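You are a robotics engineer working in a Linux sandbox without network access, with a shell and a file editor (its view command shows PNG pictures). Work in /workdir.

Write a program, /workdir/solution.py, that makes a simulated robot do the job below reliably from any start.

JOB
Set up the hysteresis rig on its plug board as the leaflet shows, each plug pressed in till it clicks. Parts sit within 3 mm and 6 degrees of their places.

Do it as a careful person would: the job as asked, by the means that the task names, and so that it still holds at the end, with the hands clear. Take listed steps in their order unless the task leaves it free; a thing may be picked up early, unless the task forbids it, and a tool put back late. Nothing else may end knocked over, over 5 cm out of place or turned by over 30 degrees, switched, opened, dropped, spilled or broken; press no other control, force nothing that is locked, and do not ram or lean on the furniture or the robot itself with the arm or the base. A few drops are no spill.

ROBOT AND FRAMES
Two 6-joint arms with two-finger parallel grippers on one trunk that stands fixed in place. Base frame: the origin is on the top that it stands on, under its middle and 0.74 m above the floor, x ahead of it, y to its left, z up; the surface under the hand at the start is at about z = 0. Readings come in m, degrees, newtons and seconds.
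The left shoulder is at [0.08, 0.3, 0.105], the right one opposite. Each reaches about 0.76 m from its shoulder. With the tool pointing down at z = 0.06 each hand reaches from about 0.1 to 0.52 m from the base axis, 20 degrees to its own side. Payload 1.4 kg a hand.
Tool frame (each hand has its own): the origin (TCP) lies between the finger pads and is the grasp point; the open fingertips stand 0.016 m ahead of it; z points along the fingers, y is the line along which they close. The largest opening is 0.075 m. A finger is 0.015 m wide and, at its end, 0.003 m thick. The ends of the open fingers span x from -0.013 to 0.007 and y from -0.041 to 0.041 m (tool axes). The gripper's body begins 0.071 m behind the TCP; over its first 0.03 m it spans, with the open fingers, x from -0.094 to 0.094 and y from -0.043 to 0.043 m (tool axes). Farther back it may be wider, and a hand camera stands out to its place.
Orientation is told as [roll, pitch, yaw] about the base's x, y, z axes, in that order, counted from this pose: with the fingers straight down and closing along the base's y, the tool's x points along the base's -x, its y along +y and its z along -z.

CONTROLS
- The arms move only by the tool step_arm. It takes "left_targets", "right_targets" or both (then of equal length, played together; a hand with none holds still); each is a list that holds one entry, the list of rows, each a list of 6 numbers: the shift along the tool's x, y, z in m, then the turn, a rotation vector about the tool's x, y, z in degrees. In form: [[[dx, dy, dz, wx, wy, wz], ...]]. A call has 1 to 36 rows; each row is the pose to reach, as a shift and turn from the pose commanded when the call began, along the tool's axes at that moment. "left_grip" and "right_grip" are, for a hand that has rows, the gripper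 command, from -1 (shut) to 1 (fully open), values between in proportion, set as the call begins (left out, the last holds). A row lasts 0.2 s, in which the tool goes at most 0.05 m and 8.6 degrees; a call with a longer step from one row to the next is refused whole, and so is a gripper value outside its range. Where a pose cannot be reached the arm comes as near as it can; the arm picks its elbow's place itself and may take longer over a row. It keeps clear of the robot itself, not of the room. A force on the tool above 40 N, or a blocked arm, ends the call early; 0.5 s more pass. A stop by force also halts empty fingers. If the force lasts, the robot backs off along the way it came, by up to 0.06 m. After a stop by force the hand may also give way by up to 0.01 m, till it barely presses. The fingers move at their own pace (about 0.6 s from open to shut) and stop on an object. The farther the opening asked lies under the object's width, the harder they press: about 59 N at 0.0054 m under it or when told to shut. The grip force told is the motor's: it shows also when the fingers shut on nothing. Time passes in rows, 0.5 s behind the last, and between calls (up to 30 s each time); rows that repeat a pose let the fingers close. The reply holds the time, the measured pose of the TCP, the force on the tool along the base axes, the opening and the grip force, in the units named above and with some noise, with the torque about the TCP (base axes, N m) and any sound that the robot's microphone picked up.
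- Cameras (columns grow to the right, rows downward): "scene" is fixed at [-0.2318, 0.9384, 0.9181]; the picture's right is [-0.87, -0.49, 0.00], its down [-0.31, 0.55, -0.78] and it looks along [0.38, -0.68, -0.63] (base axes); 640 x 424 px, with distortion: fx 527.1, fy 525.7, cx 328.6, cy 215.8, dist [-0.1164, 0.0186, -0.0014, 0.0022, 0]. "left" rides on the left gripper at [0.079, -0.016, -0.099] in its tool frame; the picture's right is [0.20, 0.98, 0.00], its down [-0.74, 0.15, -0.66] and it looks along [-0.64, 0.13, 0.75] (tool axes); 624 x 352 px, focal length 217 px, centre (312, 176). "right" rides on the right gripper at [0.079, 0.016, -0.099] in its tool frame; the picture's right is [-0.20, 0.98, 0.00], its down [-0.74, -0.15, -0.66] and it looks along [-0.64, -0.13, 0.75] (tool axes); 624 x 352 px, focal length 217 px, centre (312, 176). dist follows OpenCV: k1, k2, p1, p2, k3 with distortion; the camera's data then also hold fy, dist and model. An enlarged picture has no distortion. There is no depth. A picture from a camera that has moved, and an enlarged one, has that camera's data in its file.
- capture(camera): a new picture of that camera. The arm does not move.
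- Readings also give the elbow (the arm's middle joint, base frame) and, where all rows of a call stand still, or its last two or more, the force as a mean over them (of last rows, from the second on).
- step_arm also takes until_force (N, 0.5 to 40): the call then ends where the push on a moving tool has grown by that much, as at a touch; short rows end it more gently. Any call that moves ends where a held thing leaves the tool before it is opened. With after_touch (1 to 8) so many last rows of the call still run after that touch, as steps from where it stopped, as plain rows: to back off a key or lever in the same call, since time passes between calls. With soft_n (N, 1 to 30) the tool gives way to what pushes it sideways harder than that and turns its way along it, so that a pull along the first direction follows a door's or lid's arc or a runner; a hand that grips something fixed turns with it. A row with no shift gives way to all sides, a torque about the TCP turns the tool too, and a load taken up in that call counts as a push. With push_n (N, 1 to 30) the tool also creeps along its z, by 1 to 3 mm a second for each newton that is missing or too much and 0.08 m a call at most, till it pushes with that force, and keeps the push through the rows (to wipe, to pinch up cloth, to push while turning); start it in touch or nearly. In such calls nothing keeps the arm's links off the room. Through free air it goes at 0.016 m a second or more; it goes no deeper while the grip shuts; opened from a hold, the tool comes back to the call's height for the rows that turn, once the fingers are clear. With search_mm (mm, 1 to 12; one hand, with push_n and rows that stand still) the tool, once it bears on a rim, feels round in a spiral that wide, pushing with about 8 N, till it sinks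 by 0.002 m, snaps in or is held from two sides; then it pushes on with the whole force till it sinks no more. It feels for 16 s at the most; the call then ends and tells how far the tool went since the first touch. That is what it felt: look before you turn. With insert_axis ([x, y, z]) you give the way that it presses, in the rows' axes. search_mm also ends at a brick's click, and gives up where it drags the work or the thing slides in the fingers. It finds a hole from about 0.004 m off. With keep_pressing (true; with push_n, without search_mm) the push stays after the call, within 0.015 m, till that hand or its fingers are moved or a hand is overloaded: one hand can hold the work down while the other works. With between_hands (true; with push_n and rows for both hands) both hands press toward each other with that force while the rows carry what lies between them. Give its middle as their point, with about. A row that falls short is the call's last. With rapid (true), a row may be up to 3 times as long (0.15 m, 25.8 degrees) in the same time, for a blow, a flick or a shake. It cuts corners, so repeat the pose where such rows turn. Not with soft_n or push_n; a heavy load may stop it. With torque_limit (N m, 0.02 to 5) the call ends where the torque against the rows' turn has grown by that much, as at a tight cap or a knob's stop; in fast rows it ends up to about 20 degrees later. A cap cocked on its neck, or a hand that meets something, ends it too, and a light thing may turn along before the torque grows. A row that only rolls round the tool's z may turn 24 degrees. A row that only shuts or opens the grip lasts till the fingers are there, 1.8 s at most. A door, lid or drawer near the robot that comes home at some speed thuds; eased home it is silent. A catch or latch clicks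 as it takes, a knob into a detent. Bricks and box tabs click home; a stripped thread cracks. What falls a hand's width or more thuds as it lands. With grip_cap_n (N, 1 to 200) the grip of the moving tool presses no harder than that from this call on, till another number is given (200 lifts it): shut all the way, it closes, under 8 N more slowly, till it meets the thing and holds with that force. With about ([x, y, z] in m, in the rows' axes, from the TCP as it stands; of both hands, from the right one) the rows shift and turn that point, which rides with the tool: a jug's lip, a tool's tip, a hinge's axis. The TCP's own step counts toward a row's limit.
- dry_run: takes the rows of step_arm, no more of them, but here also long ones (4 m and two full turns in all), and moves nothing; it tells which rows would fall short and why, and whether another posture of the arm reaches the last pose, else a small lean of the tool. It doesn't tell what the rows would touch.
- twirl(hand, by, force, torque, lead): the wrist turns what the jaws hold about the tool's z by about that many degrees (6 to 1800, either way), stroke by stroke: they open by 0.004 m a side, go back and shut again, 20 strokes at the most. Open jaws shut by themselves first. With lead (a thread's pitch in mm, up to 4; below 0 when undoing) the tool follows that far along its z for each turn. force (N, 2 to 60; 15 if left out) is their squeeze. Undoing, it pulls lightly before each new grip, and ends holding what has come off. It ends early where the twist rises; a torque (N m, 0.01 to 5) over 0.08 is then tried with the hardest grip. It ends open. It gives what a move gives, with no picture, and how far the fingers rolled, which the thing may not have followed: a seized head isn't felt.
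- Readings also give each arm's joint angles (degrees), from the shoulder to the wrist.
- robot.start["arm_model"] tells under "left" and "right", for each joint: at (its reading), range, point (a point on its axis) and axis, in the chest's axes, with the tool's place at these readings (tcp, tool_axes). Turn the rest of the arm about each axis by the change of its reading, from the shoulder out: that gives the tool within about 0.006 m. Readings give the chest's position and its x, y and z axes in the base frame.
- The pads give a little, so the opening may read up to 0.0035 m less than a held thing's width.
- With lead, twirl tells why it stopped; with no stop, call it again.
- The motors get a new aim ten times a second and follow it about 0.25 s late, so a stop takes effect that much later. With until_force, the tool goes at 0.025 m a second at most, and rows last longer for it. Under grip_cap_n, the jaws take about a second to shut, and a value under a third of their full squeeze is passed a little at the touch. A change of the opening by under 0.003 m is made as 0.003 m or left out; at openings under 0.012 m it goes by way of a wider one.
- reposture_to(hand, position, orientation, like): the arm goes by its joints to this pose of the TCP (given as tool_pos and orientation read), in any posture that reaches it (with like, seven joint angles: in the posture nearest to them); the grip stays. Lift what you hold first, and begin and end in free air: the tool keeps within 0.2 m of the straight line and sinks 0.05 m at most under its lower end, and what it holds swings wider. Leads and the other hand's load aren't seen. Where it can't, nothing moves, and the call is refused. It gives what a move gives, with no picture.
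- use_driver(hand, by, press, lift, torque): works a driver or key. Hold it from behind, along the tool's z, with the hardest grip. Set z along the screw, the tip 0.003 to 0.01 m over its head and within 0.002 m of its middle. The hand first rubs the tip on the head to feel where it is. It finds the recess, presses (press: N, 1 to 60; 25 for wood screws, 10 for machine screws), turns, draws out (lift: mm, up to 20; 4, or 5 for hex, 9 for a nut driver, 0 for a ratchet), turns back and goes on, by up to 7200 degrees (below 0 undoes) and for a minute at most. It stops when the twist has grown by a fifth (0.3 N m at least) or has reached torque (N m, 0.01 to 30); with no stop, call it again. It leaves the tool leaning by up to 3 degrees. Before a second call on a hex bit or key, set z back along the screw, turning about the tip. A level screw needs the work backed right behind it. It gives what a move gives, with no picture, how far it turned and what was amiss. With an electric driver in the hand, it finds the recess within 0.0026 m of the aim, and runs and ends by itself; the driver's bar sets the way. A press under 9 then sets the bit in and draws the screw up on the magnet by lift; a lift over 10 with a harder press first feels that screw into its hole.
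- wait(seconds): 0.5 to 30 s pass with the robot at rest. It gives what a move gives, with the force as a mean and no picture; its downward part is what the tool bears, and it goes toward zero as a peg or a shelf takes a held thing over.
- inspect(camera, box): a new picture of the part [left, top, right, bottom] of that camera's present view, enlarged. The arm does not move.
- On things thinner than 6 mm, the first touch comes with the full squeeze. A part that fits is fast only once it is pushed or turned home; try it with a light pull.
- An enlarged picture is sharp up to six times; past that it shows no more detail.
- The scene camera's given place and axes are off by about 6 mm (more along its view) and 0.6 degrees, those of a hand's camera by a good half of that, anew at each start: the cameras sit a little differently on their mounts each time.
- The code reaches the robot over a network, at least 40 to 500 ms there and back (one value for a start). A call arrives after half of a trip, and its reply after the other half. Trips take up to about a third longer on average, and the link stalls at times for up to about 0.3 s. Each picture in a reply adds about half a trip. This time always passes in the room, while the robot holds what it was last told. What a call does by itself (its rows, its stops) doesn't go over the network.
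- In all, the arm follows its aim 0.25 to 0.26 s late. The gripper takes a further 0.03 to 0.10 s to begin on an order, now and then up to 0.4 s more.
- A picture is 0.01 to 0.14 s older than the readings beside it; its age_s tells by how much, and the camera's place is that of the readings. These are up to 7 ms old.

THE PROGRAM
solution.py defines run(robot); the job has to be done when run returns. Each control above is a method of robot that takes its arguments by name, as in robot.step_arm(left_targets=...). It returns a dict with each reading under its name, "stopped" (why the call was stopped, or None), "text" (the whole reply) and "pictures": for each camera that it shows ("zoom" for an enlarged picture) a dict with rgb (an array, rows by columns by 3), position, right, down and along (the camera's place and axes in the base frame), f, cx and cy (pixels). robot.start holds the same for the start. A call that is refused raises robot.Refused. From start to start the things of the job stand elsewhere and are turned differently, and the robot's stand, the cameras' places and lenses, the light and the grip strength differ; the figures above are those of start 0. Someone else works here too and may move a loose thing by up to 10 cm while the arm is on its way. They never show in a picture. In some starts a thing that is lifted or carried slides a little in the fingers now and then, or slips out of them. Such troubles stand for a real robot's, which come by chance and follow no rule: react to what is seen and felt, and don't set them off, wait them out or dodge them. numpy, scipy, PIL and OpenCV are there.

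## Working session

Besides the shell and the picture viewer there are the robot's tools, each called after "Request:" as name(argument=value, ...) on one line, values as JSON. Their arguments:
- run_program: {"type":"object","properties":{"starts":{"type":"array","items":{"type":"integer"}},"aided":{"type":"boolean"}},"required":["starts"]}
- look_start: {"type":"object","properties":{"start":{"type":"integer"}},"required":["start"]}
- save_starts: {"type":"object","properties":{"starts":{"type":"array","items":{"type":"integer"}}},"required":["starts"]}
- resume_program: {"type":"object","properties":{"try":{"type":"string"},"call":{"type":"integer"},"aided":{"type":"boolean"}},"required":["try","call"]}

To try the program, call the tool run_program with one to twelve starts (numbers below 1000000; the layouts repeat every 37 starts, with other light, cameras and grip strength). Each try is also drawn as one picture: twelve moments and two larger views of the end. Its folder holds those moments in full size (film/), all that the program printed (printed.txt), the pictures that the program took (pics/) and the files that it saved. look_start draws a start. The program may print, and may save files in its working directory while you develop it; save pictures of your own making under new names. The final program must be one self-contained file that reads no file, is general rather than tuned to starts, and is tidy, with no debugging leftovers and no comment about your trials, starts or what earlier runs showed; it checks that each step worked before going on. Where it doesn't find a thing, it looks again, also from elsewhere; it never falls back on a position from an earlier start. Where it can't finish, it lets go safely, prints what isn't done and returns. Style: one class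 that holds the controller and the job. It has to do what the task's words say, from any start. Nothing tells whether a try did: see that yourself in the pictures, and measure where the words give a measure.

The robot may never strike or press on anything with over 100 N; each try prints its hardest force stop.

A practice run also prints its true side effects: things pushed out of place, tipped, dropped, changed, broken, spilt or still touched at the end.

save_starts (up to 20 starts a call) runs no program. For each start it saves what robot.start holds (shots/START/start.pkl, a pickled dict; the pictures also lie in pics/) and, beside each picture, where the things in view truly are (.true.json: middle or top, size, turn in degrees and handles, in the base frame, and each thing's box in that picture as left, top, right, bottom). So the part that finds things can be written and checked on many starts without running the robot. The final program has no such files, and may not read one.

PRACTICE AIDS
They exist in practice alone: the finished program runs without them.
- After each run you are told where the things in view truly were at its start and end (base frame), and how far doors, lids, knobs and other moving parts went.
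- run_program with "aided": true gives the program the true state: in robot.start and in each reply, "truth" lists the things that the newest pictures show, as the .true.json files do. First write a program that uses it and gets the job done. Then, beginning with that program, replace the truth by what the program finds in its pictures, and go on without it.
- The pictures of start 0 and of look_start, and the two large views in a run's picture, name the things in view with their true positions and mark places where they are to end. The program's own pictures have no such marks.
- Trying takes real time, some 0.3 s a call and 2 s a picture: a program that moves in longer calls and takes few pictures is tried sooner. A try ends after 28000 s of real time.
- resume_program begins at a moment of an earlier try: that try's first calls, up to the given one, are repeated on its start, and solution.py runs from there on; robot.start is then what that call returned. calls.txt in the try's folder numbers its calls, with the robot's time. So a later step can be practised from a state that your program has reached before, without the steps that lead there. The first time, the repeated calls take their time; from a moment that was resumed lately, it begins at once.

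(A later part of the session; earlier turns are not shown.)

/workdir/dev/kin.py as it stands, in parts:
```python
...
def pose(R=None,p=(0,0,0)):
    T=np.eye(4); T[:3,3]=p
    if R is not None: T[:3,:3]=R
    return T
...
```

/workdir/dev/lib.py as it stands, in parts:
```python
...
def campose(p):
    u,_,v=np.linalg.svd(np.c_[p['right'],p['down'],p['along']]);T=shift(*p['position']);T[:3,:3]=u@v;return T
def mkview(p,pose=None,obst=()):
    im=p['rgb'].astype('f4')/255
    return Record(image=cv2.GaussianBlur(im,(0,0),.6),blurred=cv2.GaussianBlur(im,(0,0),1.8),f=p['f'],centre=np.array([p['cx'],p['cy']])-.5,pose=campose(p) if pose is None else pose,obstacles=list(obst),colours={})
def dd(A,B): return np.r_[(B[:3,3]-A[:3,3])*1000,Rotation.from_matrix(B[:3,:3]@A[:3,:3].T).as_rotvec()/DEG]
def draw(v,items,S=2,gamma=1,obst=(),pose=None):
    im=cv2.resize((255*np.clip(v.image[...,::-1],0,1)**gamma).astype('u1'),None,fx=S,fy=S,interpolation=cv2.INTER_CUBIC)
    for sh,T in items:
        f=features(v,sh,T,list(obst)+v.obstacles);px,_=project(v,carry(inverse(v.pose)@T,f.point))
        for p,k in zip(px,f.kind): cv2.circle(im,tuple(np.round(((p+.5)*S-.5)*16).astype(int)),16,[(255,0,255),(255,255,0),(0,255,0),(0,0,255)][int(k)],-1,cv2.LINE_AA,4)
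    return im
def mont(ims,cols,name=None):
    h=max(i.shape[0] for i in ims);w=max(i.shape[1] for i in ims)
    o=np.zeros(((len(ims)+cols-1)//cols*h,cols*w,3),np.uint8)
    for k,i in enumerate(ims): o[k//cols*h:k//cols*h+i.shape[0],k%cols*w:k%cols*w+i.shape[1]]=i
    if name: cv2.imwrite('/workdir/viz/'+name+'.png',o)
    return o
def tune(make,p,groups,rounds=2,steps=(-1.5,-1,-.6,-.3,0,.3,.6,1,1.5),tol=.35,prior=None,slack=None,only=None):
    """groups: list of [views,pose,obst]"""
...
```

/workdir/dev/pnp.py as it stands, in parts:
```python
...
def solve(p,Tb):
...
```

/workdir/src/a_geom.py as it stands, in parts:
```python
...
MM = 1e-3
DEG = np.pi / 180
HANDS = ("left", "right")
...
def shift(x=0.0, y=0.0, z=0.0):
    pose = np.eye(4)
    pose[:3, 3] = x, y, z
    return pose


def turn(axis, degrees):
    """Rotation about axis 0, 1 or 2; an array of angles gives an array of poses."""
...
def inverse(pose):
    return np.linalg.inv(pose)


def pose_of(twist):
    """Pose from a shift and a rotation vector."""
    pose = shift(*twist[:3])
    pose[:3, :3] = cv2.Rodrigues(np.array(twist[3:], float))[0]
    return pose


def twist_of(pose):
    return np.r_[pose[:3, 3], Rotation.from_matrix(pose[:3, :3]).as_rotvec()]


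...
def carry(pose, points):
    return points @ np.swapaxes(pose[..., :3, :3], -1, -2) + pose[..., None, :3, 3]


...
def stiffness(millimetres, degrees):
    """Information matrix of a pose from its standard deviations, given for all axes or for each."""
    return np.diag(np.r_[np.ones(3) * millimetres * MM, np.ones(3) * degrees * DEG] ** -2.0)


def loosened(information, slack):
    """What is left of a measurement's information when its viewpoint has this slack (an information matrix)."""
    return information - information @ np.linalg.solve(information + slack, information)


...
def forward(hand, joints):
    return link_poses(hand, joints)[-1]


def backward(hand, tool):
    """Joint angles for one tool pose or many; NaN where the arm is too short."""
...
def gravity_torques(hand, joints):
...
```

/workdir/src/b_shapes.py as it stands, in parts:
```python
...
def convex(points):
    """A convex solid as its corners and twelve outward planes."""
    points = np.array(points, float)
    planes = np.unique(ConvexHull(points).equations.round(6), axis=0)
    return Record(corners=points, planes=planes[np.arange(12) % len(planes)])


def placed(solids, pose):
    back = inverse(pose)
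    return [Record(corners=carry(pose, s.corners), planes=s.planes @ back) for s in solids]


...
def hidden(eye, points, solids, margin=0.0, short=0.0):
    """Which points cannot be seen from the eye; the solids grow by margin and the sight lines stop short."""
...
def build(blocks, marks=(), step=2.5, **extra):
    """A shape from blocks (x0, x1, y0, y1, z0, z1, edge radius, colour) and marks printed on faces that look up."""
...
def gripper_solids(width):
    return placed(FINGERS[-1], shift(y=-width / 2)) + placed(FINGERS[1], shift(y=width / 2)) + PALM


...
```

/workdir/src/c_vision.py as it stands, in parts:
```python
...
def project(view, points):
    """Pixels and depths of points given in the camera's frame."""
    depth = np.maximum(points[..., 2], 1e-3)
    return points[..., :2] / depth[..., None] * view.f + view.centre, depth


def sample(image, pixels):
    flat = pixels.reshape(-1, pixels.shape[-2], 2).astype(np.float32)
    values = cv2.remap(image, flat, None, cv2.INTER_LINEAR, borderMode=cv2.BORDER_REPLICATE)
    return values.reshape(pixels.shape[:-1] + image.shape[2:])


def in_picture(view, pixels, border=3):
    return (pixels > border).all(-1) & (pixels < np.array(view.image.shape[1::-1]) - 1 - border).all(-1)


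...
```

View /workdir/viz/a.png

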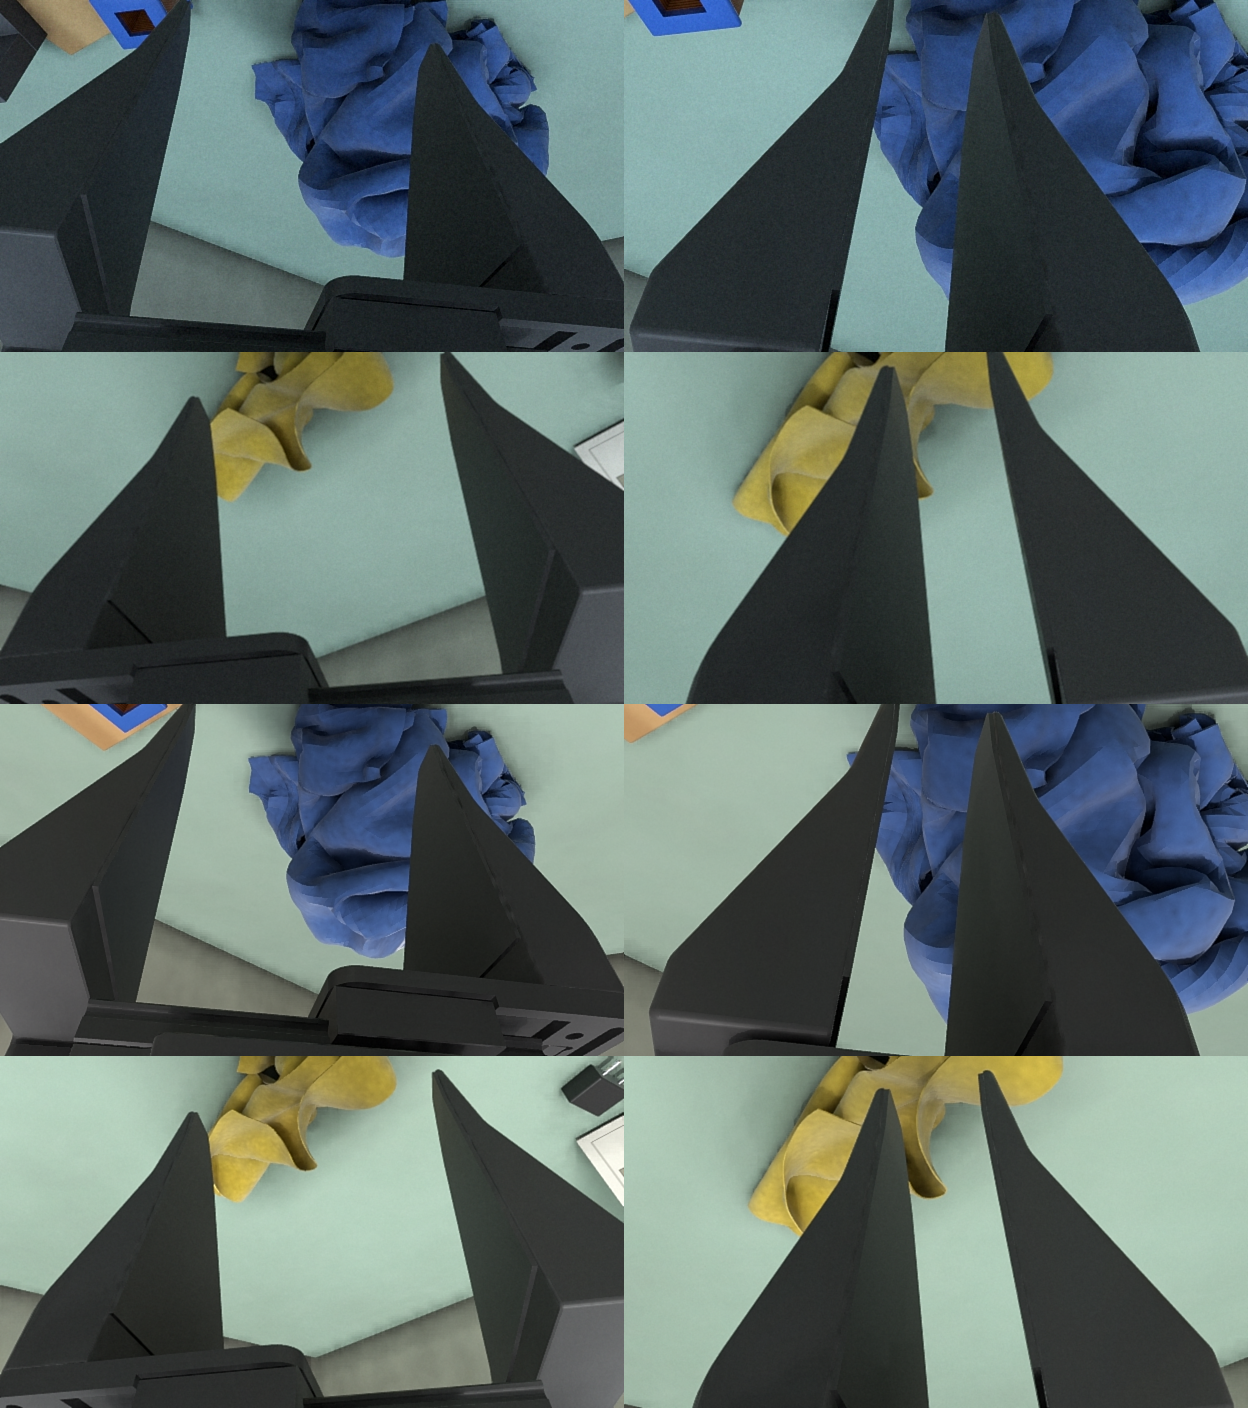

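```bash
cd /workdir; cat > src/d_calib.py <<'EOF'
# ---------------------------------------------------------------- where the hands truly are

STAND_SPREAD = np.r_[5 * MM, 5 * MM, 5 * MM, 1.5 * DEG, 1.5 * DEG, 0.5 * DEG]
OFFSET_SPREAD = 2.0
SAG, SAG_SPREAD = np.array([0, 0.05, 0.06, 0.22, 0.9, 0]), np.array([0, 0.04, 0.05, 0.2, 0.5, 0])
MOUNT_SPREAD = np.r_[4 * MM, 4 * MM, 5 * MM, 0.35 * DEG, 0.35 * DEG, 0.35 * DEG]
ERROR_COUNT = 42


def arm_errors(errors, hand):
    """The stand's pose, the joints' offsets and sag, and the camera's shift, from errors counted in their spreads."""
    own = errors[6 + 18 * HANDS.index(hand):]
    return Record(stand=pose_of(errors[:6] * STAND_SPREAD), offset=own[:6] * OFFSET_SPREAD,
                  sag=SAG + own[6:12] * SAG_SPREAD, mount=pose_of(own[12:18] * MOUNT_SPREAD))


def true_tool(arm, hand, joints):
    return arm.stand @ forward(hand, joints + arm.offset + arm.sag * gravity_torques(hand, joints))


def joints_for(arm, hand, tool):
    """The joint readings at which the tool truly has this pose."""
    joints = backward(hand, inverse(arm.stand) @ tool) - arm.offset
    return joints - arm.sag * gravity_torques(hand, joints)


def calibrate(errors, slabs, sightings, mounts):
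    """The errors and the slabs' places that best explain the sightings of the slabs and of the fingers."""
    names = list(slabs)
    groups = []
    for hand, name in itertools.product(HANDS, names + ["fingers"]):
        own = [s for s in sightings if (s.hand, s.name) == (hand, name)]
        if own:
            groups.append((hand, name, *(np.array([getattr(s, key) for s in own]) for key in ("joints", "seen", "root"))))

    def places(x):
        return {name: slabs[name] @ shift(*step[:2] * 0.1) @ turn(2, step[2] * 20)
                for name, step in zip(names, x[ERROR_COUNT:].reshape(-1, 3))}

    def misses(x):
        arms, place, result = {hand: arm_errors(x, hand) for hand in HANDS}, places(x), []
        for hand, name, joints, seen, root in groups:
            shown = mounts[hand] @ arms[hand].mount @ seen
            miss = shown if name == "fingers" else inverse(place[name]) @ true_tool(arms[hand], hand, joints) @ shown
            twist = np.c_[miss[:, :3, 3], (miss - miss.swapaxes(1, 2))[:, (2, 0, 1), (1, 2, 0)] / 2]
            result.append((root @ twist[..., None])[..., 0])
        return np.concatenate(result)

    x = np.r_[errors, np.zeros(3 * len(names))]
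    for bound in (300, 30, 10, 5, 4, 4):
        miss = misses(x)
        weight = np.repeat(1 / (1 + (miss ** 2).sum(1) / bound ** 2), 6)
        jacobian = np.stack([(misses(x + step) - miss).ravel() * 1e3 for step in np.eye(len(x)) * 1e-3], 1)
        x = x - np.linalg.solve((jacobian.T * weight) @ jacobian + np.eye(len(x)), jacobian.T @ (weight * miss.ravel()) + x)
    return x[:ERROR_COUNT], places(x), np.linalg.norm(misses(x), axis=1)


EOF
cat >> dev/lib.py <<'EOF'
NAMES={'plug board':'board','plug block':'block','coil board':'tray','ferrite core':'core','ferrite yoke':'yoke','red coil':'red','blue coil':'blue','fuse plug':'white','yellow resistor plug':'yellow','orange resistor plug':'orange','capacitor plug':'green','link plug':'link','hysteresis rig leaflet':'leaflet'}
def truth_of(s):
    out={}
    for f in glob.glob(f'/workdir/shots/{s%37}/pics/*.true.json'):
        for t in json.load(open(f))['things']:
            if t['name'] in NAMES: out[(t['name'],tuple(t['centre']))]=dict(t,kind=NAMES[t['name']])
    return list(out.values())
STARTS=[0,1,2,3,4,9,10,13,15,18]
EOF
cat > dev/t7.py <<'EOF'
exec(open('/workdir/dev/lib.py').read())
for s in STARTS:
    d=pickle.load(open(f'runs/010_start{s}/log.pkl','rb'));tr=truth_of(s)
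    slabs={t['kind']:shift(*t['centre'][:2])@turn(2,t['yaw']) for t in tr if t['kind'] in('board','block','tray')}
    L=d['log'][4:]
    mounts={h:pose_of(np.mean([twist_of(inverse(e['T'])@campose(e['pic'])) for e in L if e['h']==h],0)) for h in HANDS}
    V=[]
    for e in L:
        v=mkview(e['pic']);v.hand=e['h'];v.joints=backward(v.hand,v.pose@inverse(mounts[v.hand]));v.full=e['box'] is None;V.append(v)
    er=np.zeros(42);t0=time.time()
    for reaches,pr in(((25,15,8,4,2,1),stiffness(20,4)),((8,4,2,1),stiffness(6,1)),((3,2,1,1),stiffness(3,.5))):
        S=[]
        for v in V:
            a=arm_errors(er,v.hand);T=true_tool(a,v.hand,v.joints);v.pose=T@mounts[v.hand]@a.mount;v.obstacles=placed(gripper_solids(.019),T)
        for k in range(0,54,3):
            for n in slabs:
                f=fit(V[k:k+3],SHAPES[n],slabs[n],pr,reaches)
                if f.count>40 and f.score>.45:
                    S.append(Record(hand=V[k].hand,name=n,joints=V[k].joints,seen=inverse(V[k].pose)@f.pose,root=np.linalg.cholesky(loosened(f.information,stiffness(.5,.1))+np.eye(6)).T,score=f.score))
        er,slabs,m=calibrate(er,slabs,S,mounts)
        print(s,len(S),[sum(x.name==n and x.hand==h for x in S) for h in HANDS for n in slabs],np.median(m).round(2),(m>5).sum(),np.mean([x.score for x in S]).round(2),round(time.time()-t0,1))
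    for v in V:
        a=arm_errors(er,v.hand);v.pose=true_tool(a,v.hand,v.joints)@mounts[v.hand]@a.mount
    print('   ',[dd(shift(*t['centre'][:2])@turn(2,t['yaw']),slabs[t['kind']])[[0,1,5]] for t in tr if t['kind'] in slabs])
    pickle.dump(dict(er=er,slabs=slabs,poses=[v.pose for v in V],mounts=mounts),open(f'data/cal{s}.pkl','wb'))
EOF
python dev/t7.py
```

```text
0 23 [6, 1, 5, 4, 6, 1] 3.05 10 0.71 2.0
0 34 [6, 5, 8, 6, 7, 2] 3.25 13 0.71 4.0
0 35 [6, 5, 8, 6, 8, 2] 2.57 8 0.72 5.9
    [array([-6.92, -6.4 , -1.28]), array([-11.31,  -7.22,  -1.04]), array([ 0.04, -5.96, -0.65])]
1 21 [4, 1, 2, 7, 5, 2] 2.64 7 0.67 2.9
1 36 [6, 2, 9, 8, 7, 4] 3.83 14 0.65 4.7
1 36 [6, 2, 6, 8, 9, 5] 2.5 3 0.66 6.0
    [array([-1.87, -0.77, -0.28]), array([-2.18, -1.26, -0.05]), array([-1.17, -0.62, -0.06])]
2 24 [7, 3, 7, 2, 4, 1] 6.63 13 0.69 2.0
2 38 [8, 4, 8, 6, 9, 3] 3.4 12 0.74 3.5
2 37 [8, 4, 9, 6, 8, 2] 2.79 7 0.76 4.8
    [array([ 0.62, -1.36, -1.59]), array([-8.91, -1.91, -1.72]), array([ 8.76, -0.97, -1.6 ])]
3 24 [5, 0, 9, 4, 6, 0] 4.78 10 0.72 1.9
3 32 [6, 1, 8, 7, 7, 3] 3.87 7 0.72 3.7
3 34 [6, 1, 9, 7, 8, 3] 2.96 6 0.73 5.2
    [array([-6.37, -8.59, -1.  ]), array([-12.29,  -8.85,  -1.35]), array([ 2.57, -7.65, -1.71])]
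4 20 [7, 6, 2, 2, 0, 3] 3.26 8 0.7 2.0
4 33 [8, 8, 3, 5, 1, 8] 3.78 8 0.7 3.4
4 37 [8, 9, 3, 5, 3, 9] 3.36 7 0.7 4.9
    [array([-10.31,  -9.12,  -1.17]), array([-0.39, -7.7 , -1.34]), array([-17.82,  -9.62,  -1.57])]
9 23 [6, 6, 3, 5, 0, 3] 6.63 13 0.68 1.8
9 35 [8, 8, 5, 6, 2, 6] 4.18 13 0.71 3.2
9 37 [8, 8, 6, 6, 2, 7] 3.43 10 0.72 4.5
    [array([-11.89,   2.35,   0.78]), array([-14.17,   6.36,   0.71]), array([-7.92,  1.83,  0.76])]
10 22 [6, 1, 6, 5, 4, 0] 3.57 9 0.7 1.9
10 35 [6, 3, 9, 6, 8, 3] 3.91 10 0.69 3.7
10 36 [6, 3, 9, 6, 9, 3] 3.11 8 0.69 5.1
    [array([3.75, 5.02, 1.38]), array([11.38,  5.86,  1.4 ]), array([-3.14,  7.67,  1.33])]
13 20 [6, 0, 7, 7] 2.39 5 0.74 1.4
13 24 [6, 2, 7, 9] 2.18 2 0.74 2.5
13 24 [6, 2, 7, 9] 2.06 0 0.75 3.4
    [array([-7.04, -1.35, -0.73]), array([-10.57,  -1.16,  -0.7 ])]
15 24 [6, 6, 3, 4, 1, 4] 3.42 9 0.7 2.1
15 35 [6, 9, 3, 6, 3, 8] 4.13 10 0.73 3.6
15 35 [6, 9, 3, 6, 3, 8] 3.8 10 0.73 5.1
    [array([-11.22,  -4.86,  -0.99]), array([-5.72, -5.45, -0.51]), array([-15.89,  -4.15,  -1.  ])]
18 25 [7, 3, 5, 4, 5, 1] 4.07 11 0.71 2.2
18 36 [8, 4, 9, 6, 6, 3] 3.84 14 0.71 3.8
18 38 [8, 4, 9, 6, 8, 3] 3.04 5 0.71 5.3
    [array([-6.42, -3.46,  0.01]), array([-8.44, -4.3 , -0.42]), array([-2.99, -1.64, -0.67])]
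```

```bash
cd /workdir; cat > dev/t8.py <<'EOF'
exec(open('/workdir/dev/lib.py').read())
def load(s):
    d=pickle.load(open(f'runs/010_start{s}/log.pkl','rb'));c=pickle.load(open(f'data/cal{s}.pkl','rb'));V=[]
    for e,P in zip(d['log'][4:],c['poses']):
        v=mkview(e['pic'],P);v.hand=e['h'];v.full=e['box'] is None;a=arm_errors(c['er'],v.hand);v.obstacles=placed(gripper_solids(.019),P@inverse(c['mounts'][v.hand]@a.mount));V.append(v)
    return d,c,V
if __name__=='__main__':
  for s in (0,4,15):
    d,c,V=load(s)
    for n,mk in (('tray',lambda a,b,h:build([(-a,a,-b,b,0,h,0,'wood')],step=5)),('block',lambda a,b,h,sx,sy:build([(-a,a,-b,b,0,h,0,'wood')],[m for x in(-sx,0,sx) for y in(-sy,0,sy) for e in(-9.5,9.5) for m in dot(x,y+e,h,2.3)],step=5))):
        p=dict(a=85,b=105,h=8) if n=='tray' else dict(a=85,b=105,h=20,sx=52,sy=66)
        print(s,n,end=' ');tune(mk,p,[[[v for v in V if not v.full],c['slabs'][n],[]]],rounds=1,slack=stiffness(1,.2),steps=(-4,-3,-2,-1,-.5,0,.5,1,2,3,4),tol=.6)
    if s==4: mont([draw(V[k],[(SHAPES[n],c['slabs'][n]) for n in c['slabs']],S=1) for k in (0,3,4,9,10,12,36,37,39,52)],2,'a')
EOF
python dev/t8.py
```

```text
0 tray {'a': 85, 'b': 105, 'h': 8} 0.635
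0 block {'a': 85, 'b': 105, 'h': 20, 'sx': 52, 'sy': 66} 0.605
4 tray {'a': 85, 'b': 105, 'h': 8} 0.657
4 block {'a': 85, 'b': 105, 'h': 20, 'sx': 52, 'sy': 66} 0.722
15 tray {'a': 85, 'b': 105, 'h': 8} 0.591
15 block {'a': 85, 'b': 105, 'h': 20, 'sx': 52, 'sy': 66} 0.677
```

View /workdir/viz/a.png

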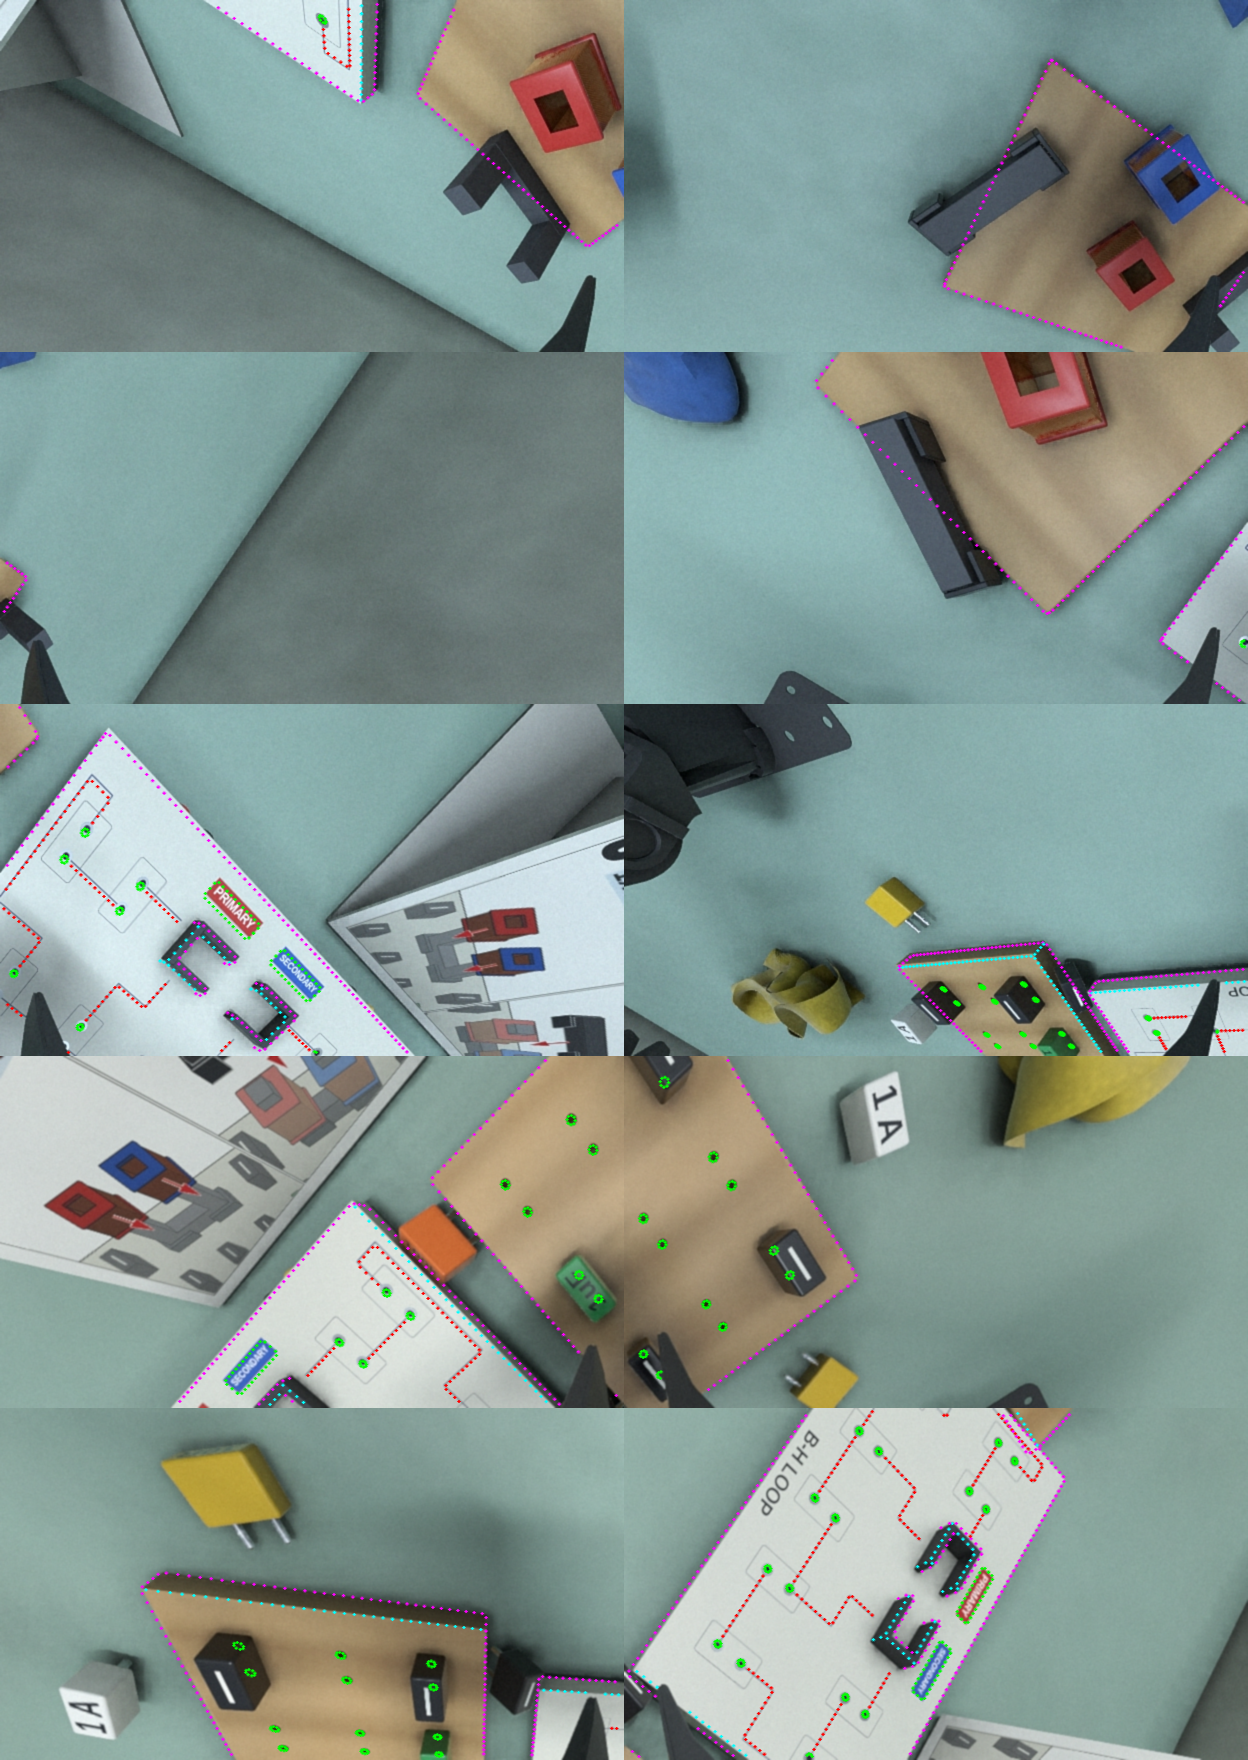

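```bash
cd /workdir; cat > dev/t9.py <<'EOF'
__name__='x';exec(open('/workdir/dev/t8.py').read())
import matplotlib;matplotlib.use('Agg');import matplotlib.pyplot as plt
rng=np.random.default_rng(0);D={}
for s in STARTS:
    d,c,V=load(s);tr=truth_of(s);sl=c['slabs'];tb=[t for t in tr if t['kind']=='board'][0]
    G=sl['board']@inverse(shift(*tb['centre'][:2])@turn(2,tb['yaw']))
    parts=[(t['kind'],(G@np.r_[t['centre'],1])[:3],t) for t in tr if t['kind'] not in('board','block','tray','leaflet')]
    box=lambda p,r:convex(p+r*CORNERS)
    slabs=sum((placed(SHAPES[n].solids,sl[n]) for n in sl),[])
    allb=[box(p,np.array([.05,.05,.036]) if k in('core','yoke') else .028) for k,p,t in parts]
    P={'table':np.c_[rng.uniform(.13,.42,900),rng.uniform(-.44,.45,900),np.zeros(900)]}
    P['board']=carry(sl['board'],np.c_[rng.uniform(-.15,.15,200),rng.uniform(-.08,.01,200),np.full(200,.0265)])
    P['wood']=np.concatenate([carry(sl[n],np.c_[rng.uniform(-.08,.08,200),rng.uniform(-.1,.1,200),np.full(200,z)]) for n,z in(('block',.0205),('tray',.0085)) if n in sl])
    for h in HANDS:
      cast=[]
      for v in V:
        if v.hand!=h: continue
        def get(p,ob):
            px,dp=project(v,carry(inverse(v.pose),p));ok=in_picture(v,px)&(dp>.05)&(dp<.5)&~hidden(v.pose[:3,3],p,ob+v.obstacles,.003,.004)
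            return sample(v.image,px[ok][None])[0] if ok.any() else np.zeros((0,3))
        t=get(P['table'],slabs+allb)
        if len(t)<20: continue
        ref=np.median(t,0);cast.append(ref)
        S={'table':t,'board':get(P['board']+[0,0,.004],allb),'wood':get(P['wood']+[0,0,.001],allb)}
        for i,(k,p,tt) in enumerate(parts):
            if k in('red','blue'): q=p+[0,0,.02]+np.array([[np.cos(a),np.sin(a),0] for a in np.radians(tt['yaw']+np.arange(4)*90)])*.016
            elif k=='core': q=p+np.array([[np.cos(a),np.sin(a),0] for a in np.radians(tt['yaw']+np.arange(2)*180)])*.034
            else: q=p+rng.uniform(-.004,.004,(6,3))+[0,0,.005*(tt['tilt']<30)]
            if k=='core' and tt['tilt']>30: continue
            S[k]=np.r_[S.get(k,np.zeros((0,3))),get(q,allb[:i]+allb[i+1:]+slabs[:0])]
        for k,x in S.items(): D.setdefault(k,[]).append(np.c_[x[:25]/ref,x[:25]])
      c_=np.array(cast);print(s,h,np.median(c_,0),(c_/c_[:,1:2]).std(0),c_[:,1].min().round(2),c_[:,1].max().round(2))
pickle.dump(D,open('data/col.pkl','wb'))
f,ax=plt.subplots(1,2,figsize=(16,8));col=dict(table='c',board='gray',wood='tan',link='k',core='purple',yoke='m',white='pink',yellow='y',orange='orange',green='g',red='r',blue='b')
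for k,x in D.items():
    x=np.concatenate(x)[:,:3]*[.62,.72,.68];l=np.log(x+.04);a=l[:,0]-l[:,1];b=(l[:,0]+l[:,1])/2-l[:,2]
    ax[0].scatter(a,b,s=3,c=col[k]);ax[1].scatter(b,x.max(1),s=3,c=col[k])
    print(k,len(x),np.percentile(a,[5,50,95]),np.percentile(b,[5,50,95]),np.percentile(x.max(1),[5,50,95]))
for a in ax:a.grid()
plt.tight_layout();plt.savefig('viz/a.png',dpi=85)
EOF
python dev/t9.py
```

```text
Traceback (most recent call last):
  File "/workdir/dev/t9.py", line 2, in <module>
    import matplotlib;matplotlib.use('Agg');import matplotlib.pyplot as plt
    ^^^^^^^^^^^^^^^^^
ModuleNotFoundError: No module named 'matplotlib'
```

```bash
cd /workdir; python - <<'EOF'
s=open('dev/t9.py').read()
s=s.replace("import matplotlib;matplotlib.use('Agg');import matplotlib.pyplot as plt\n","")
s=s[:s.index("f,ax=plt")]+'''
im=np.full((700,1400,3),255,np.uint8);col=dict(table=(200,200,0),board=(150,150,150),wood=(90,140,190),link=(0,0,0),core=(120,0,120),yoke=(255,0,255),white=(200,170,255),yellow=(0,220,220),orange=(0,120,255),green=(0,150,0),red=(0,0,255),blue=(255,0,0))
for g in np.arange(-1.5,2.1,.5):
    cv2.line(im,(int(300+g*230),0),(int(300+g*230),700),(220,220,220));cv2.line(im,(0,int(450-g*230)),(700,int(450-g*230)),(220,220,220));cv2.line(im,(int(950+g*230),0),(int(950+g*230),700),(220,220,220))
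for g in np.arange(0,1.3,.2): cv2.line(im,(700,int(690-g*550)),(1400,int(690-g*550)),(220,220,220))
for k,x in D.items():
    x=np.concatenate(x)[:,:3]*[.62,.72,.68];l=np.log(x+.04);a=l[:,0]-l[:,1];b=(l[:,0]+l[:,1])/2-l[:,2]
    for i in rng.permutation(len(x))[:1200]:
        cv2.circle(im,(int(300+a[i]*230),int(450-b[i]*230)),1,col[k],-1);cv2.circle(im,(int(950+b[i]*230),int(690-x[i].max()*550)),1,col[k],-1)
    print(k,len(x),np.percentile(a,[5,50,95]),np.percentile(b,[5,50,95]),np.percentile(x.max(1),[5,50,95]))
cv2.imwrite('viz/a.png',im)
'''
open('dev/t9.py','w').write(s)
EOF
python dev/t9.py
```

```text
0 left [0.6  0.68 0.62] [0. 0. 0.] 0.61 0.81
0 right [0.64 0.74 0.67] [0. 0. 0.] 0.61 0.84
1 left [0.54 0.64 0.6 ] [0.05 0.   0.24] 0.31 0.76
1 right [0.53 0.65 0.61] [0.01 0.   0.  ] 0.55 0.72
2 left [0.48 0.56 0.51] [0.01 0.   0.01] 0.51 0.68
2 right [0.49 0.56 0.51] [0.01 0.   0.01] 0.51 0.68
3 left [0.65 0.72 0.63] [0.03 0.   0.14] 0.35 0.88
3 right [0.64 0.71 0.6 ] [0. 0. 0.] 0.63 0.82
4 left [0.5  0.63 0.63] [0.01 0.   0.  ] 0.55 0.73
4 right [0.54 0.65 0.61] [0.01 0.   0.  ] 0.55 0.72
9 left [0.55 0.65 0.63] [0. 0. 0.] 0.54 0.72
9 right [0.6  0.68 0.63] [0.03 0.   0.09] 0.57 0.82
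10 left [0.65 0.7  0.63] [0. 0. 0.] 0.62 0.81
10 right [0.61 0.69 0.63] [0. 0. 0.] 0.64 0.83
13 left [0.69 0.66 0.58] [0.1  0.   0.07] 0.59 0.83
13 right [0.63 0.71 0.68] [0.04 0.   0.05] 0.66 0.82
15 left [0.63 0.74 0.68] [0. 0. 0.] 0.64 0.82
15 right [0.57 0.69 0.66] [0. 0. 0.] 0.62 0.79
18 left [0.57 0.66 0.61] [0. 0. 0.] 0.58 0.77
18 right [0.56 0.63 0.58] [0.01 0.   0.  ] 0.5 0.71
table 8659 [-0.19 -0.14 -0.12] [-0.07 -0.02  0.01] [0.53 0.72 0.82]
board 5251 [-0.08 -0.01  0.01] [-0.07  0.02  0.04] [0.74 0.91 1.06]
wood 5763 [0.13 0.17 0.21] [0.26 0.36 0.42] [0.61 0.79 0.91]
core 95 [-0.06 -0.01  0.04] [-0.07 -0.03  0.03] [0.15 0.21 0.43]
red 296 [0.56 0.86 1.02] [0.22 0.48 0.68] [0.58 0.79 0.93]
blue 309 [-0.47 -0.34  0.26] [-0.84 -0.69  0.03] [0.44 0.79 0.94]
yoke 707 [-0.13 -0.03  0.01] [-0.21 -0.07  0.01] [0.19 0.38 0.5 ]
white 559 [-0.04 -0.01  0.08] [-0.04 -0.    0.15] [0.38 0.78 1.12]
yellow 500 [0.02 0.15 0.27] [0.17 0.85 1.4 ] [0.37 0.79 1.03]
orange 501 [0.36 0.57 0.67] [0.36 0.77 1.05] [0.44 0.82 1.06]
green 516 [-0.75 -0.51 -0.09] [-0.03  0.09  0.28] [0.31 0.51 0.78]
link 2350 [-0.07 -0.01  0.15] [-0.08 -0.03  0.27] [0.15 0.25 0.77]
```

View /workdir/viz/a.png

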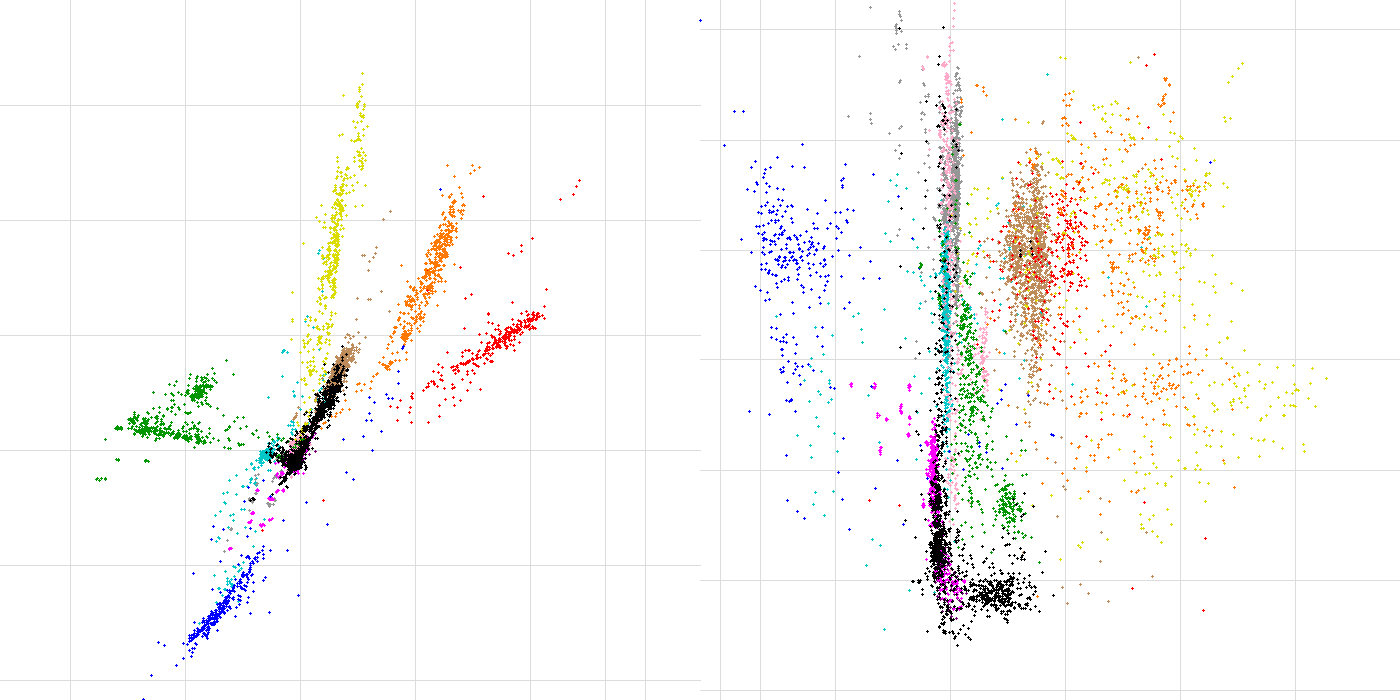

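```bash
cd /workdir; cat > dev/v3.py <<'EOF'
exec(open('/workdir/dev/lib.py').read())
L=pickle.load(open('runs/008_start3/log.pkl','rb'))[15:]
ims=[]
for e in L:
    im=(255*(e['pic']['rgb'][...,::-1]/255.)**.65).astype('u1');ims.append(cv2.resize(im[:,110:514],None,fx=1.3,fy=1.3,interpolation=cv2.INTER_CUBIC))
mont(ims,3,'a')
EOF
python dev/v3.py
```

```text
(no output)
```

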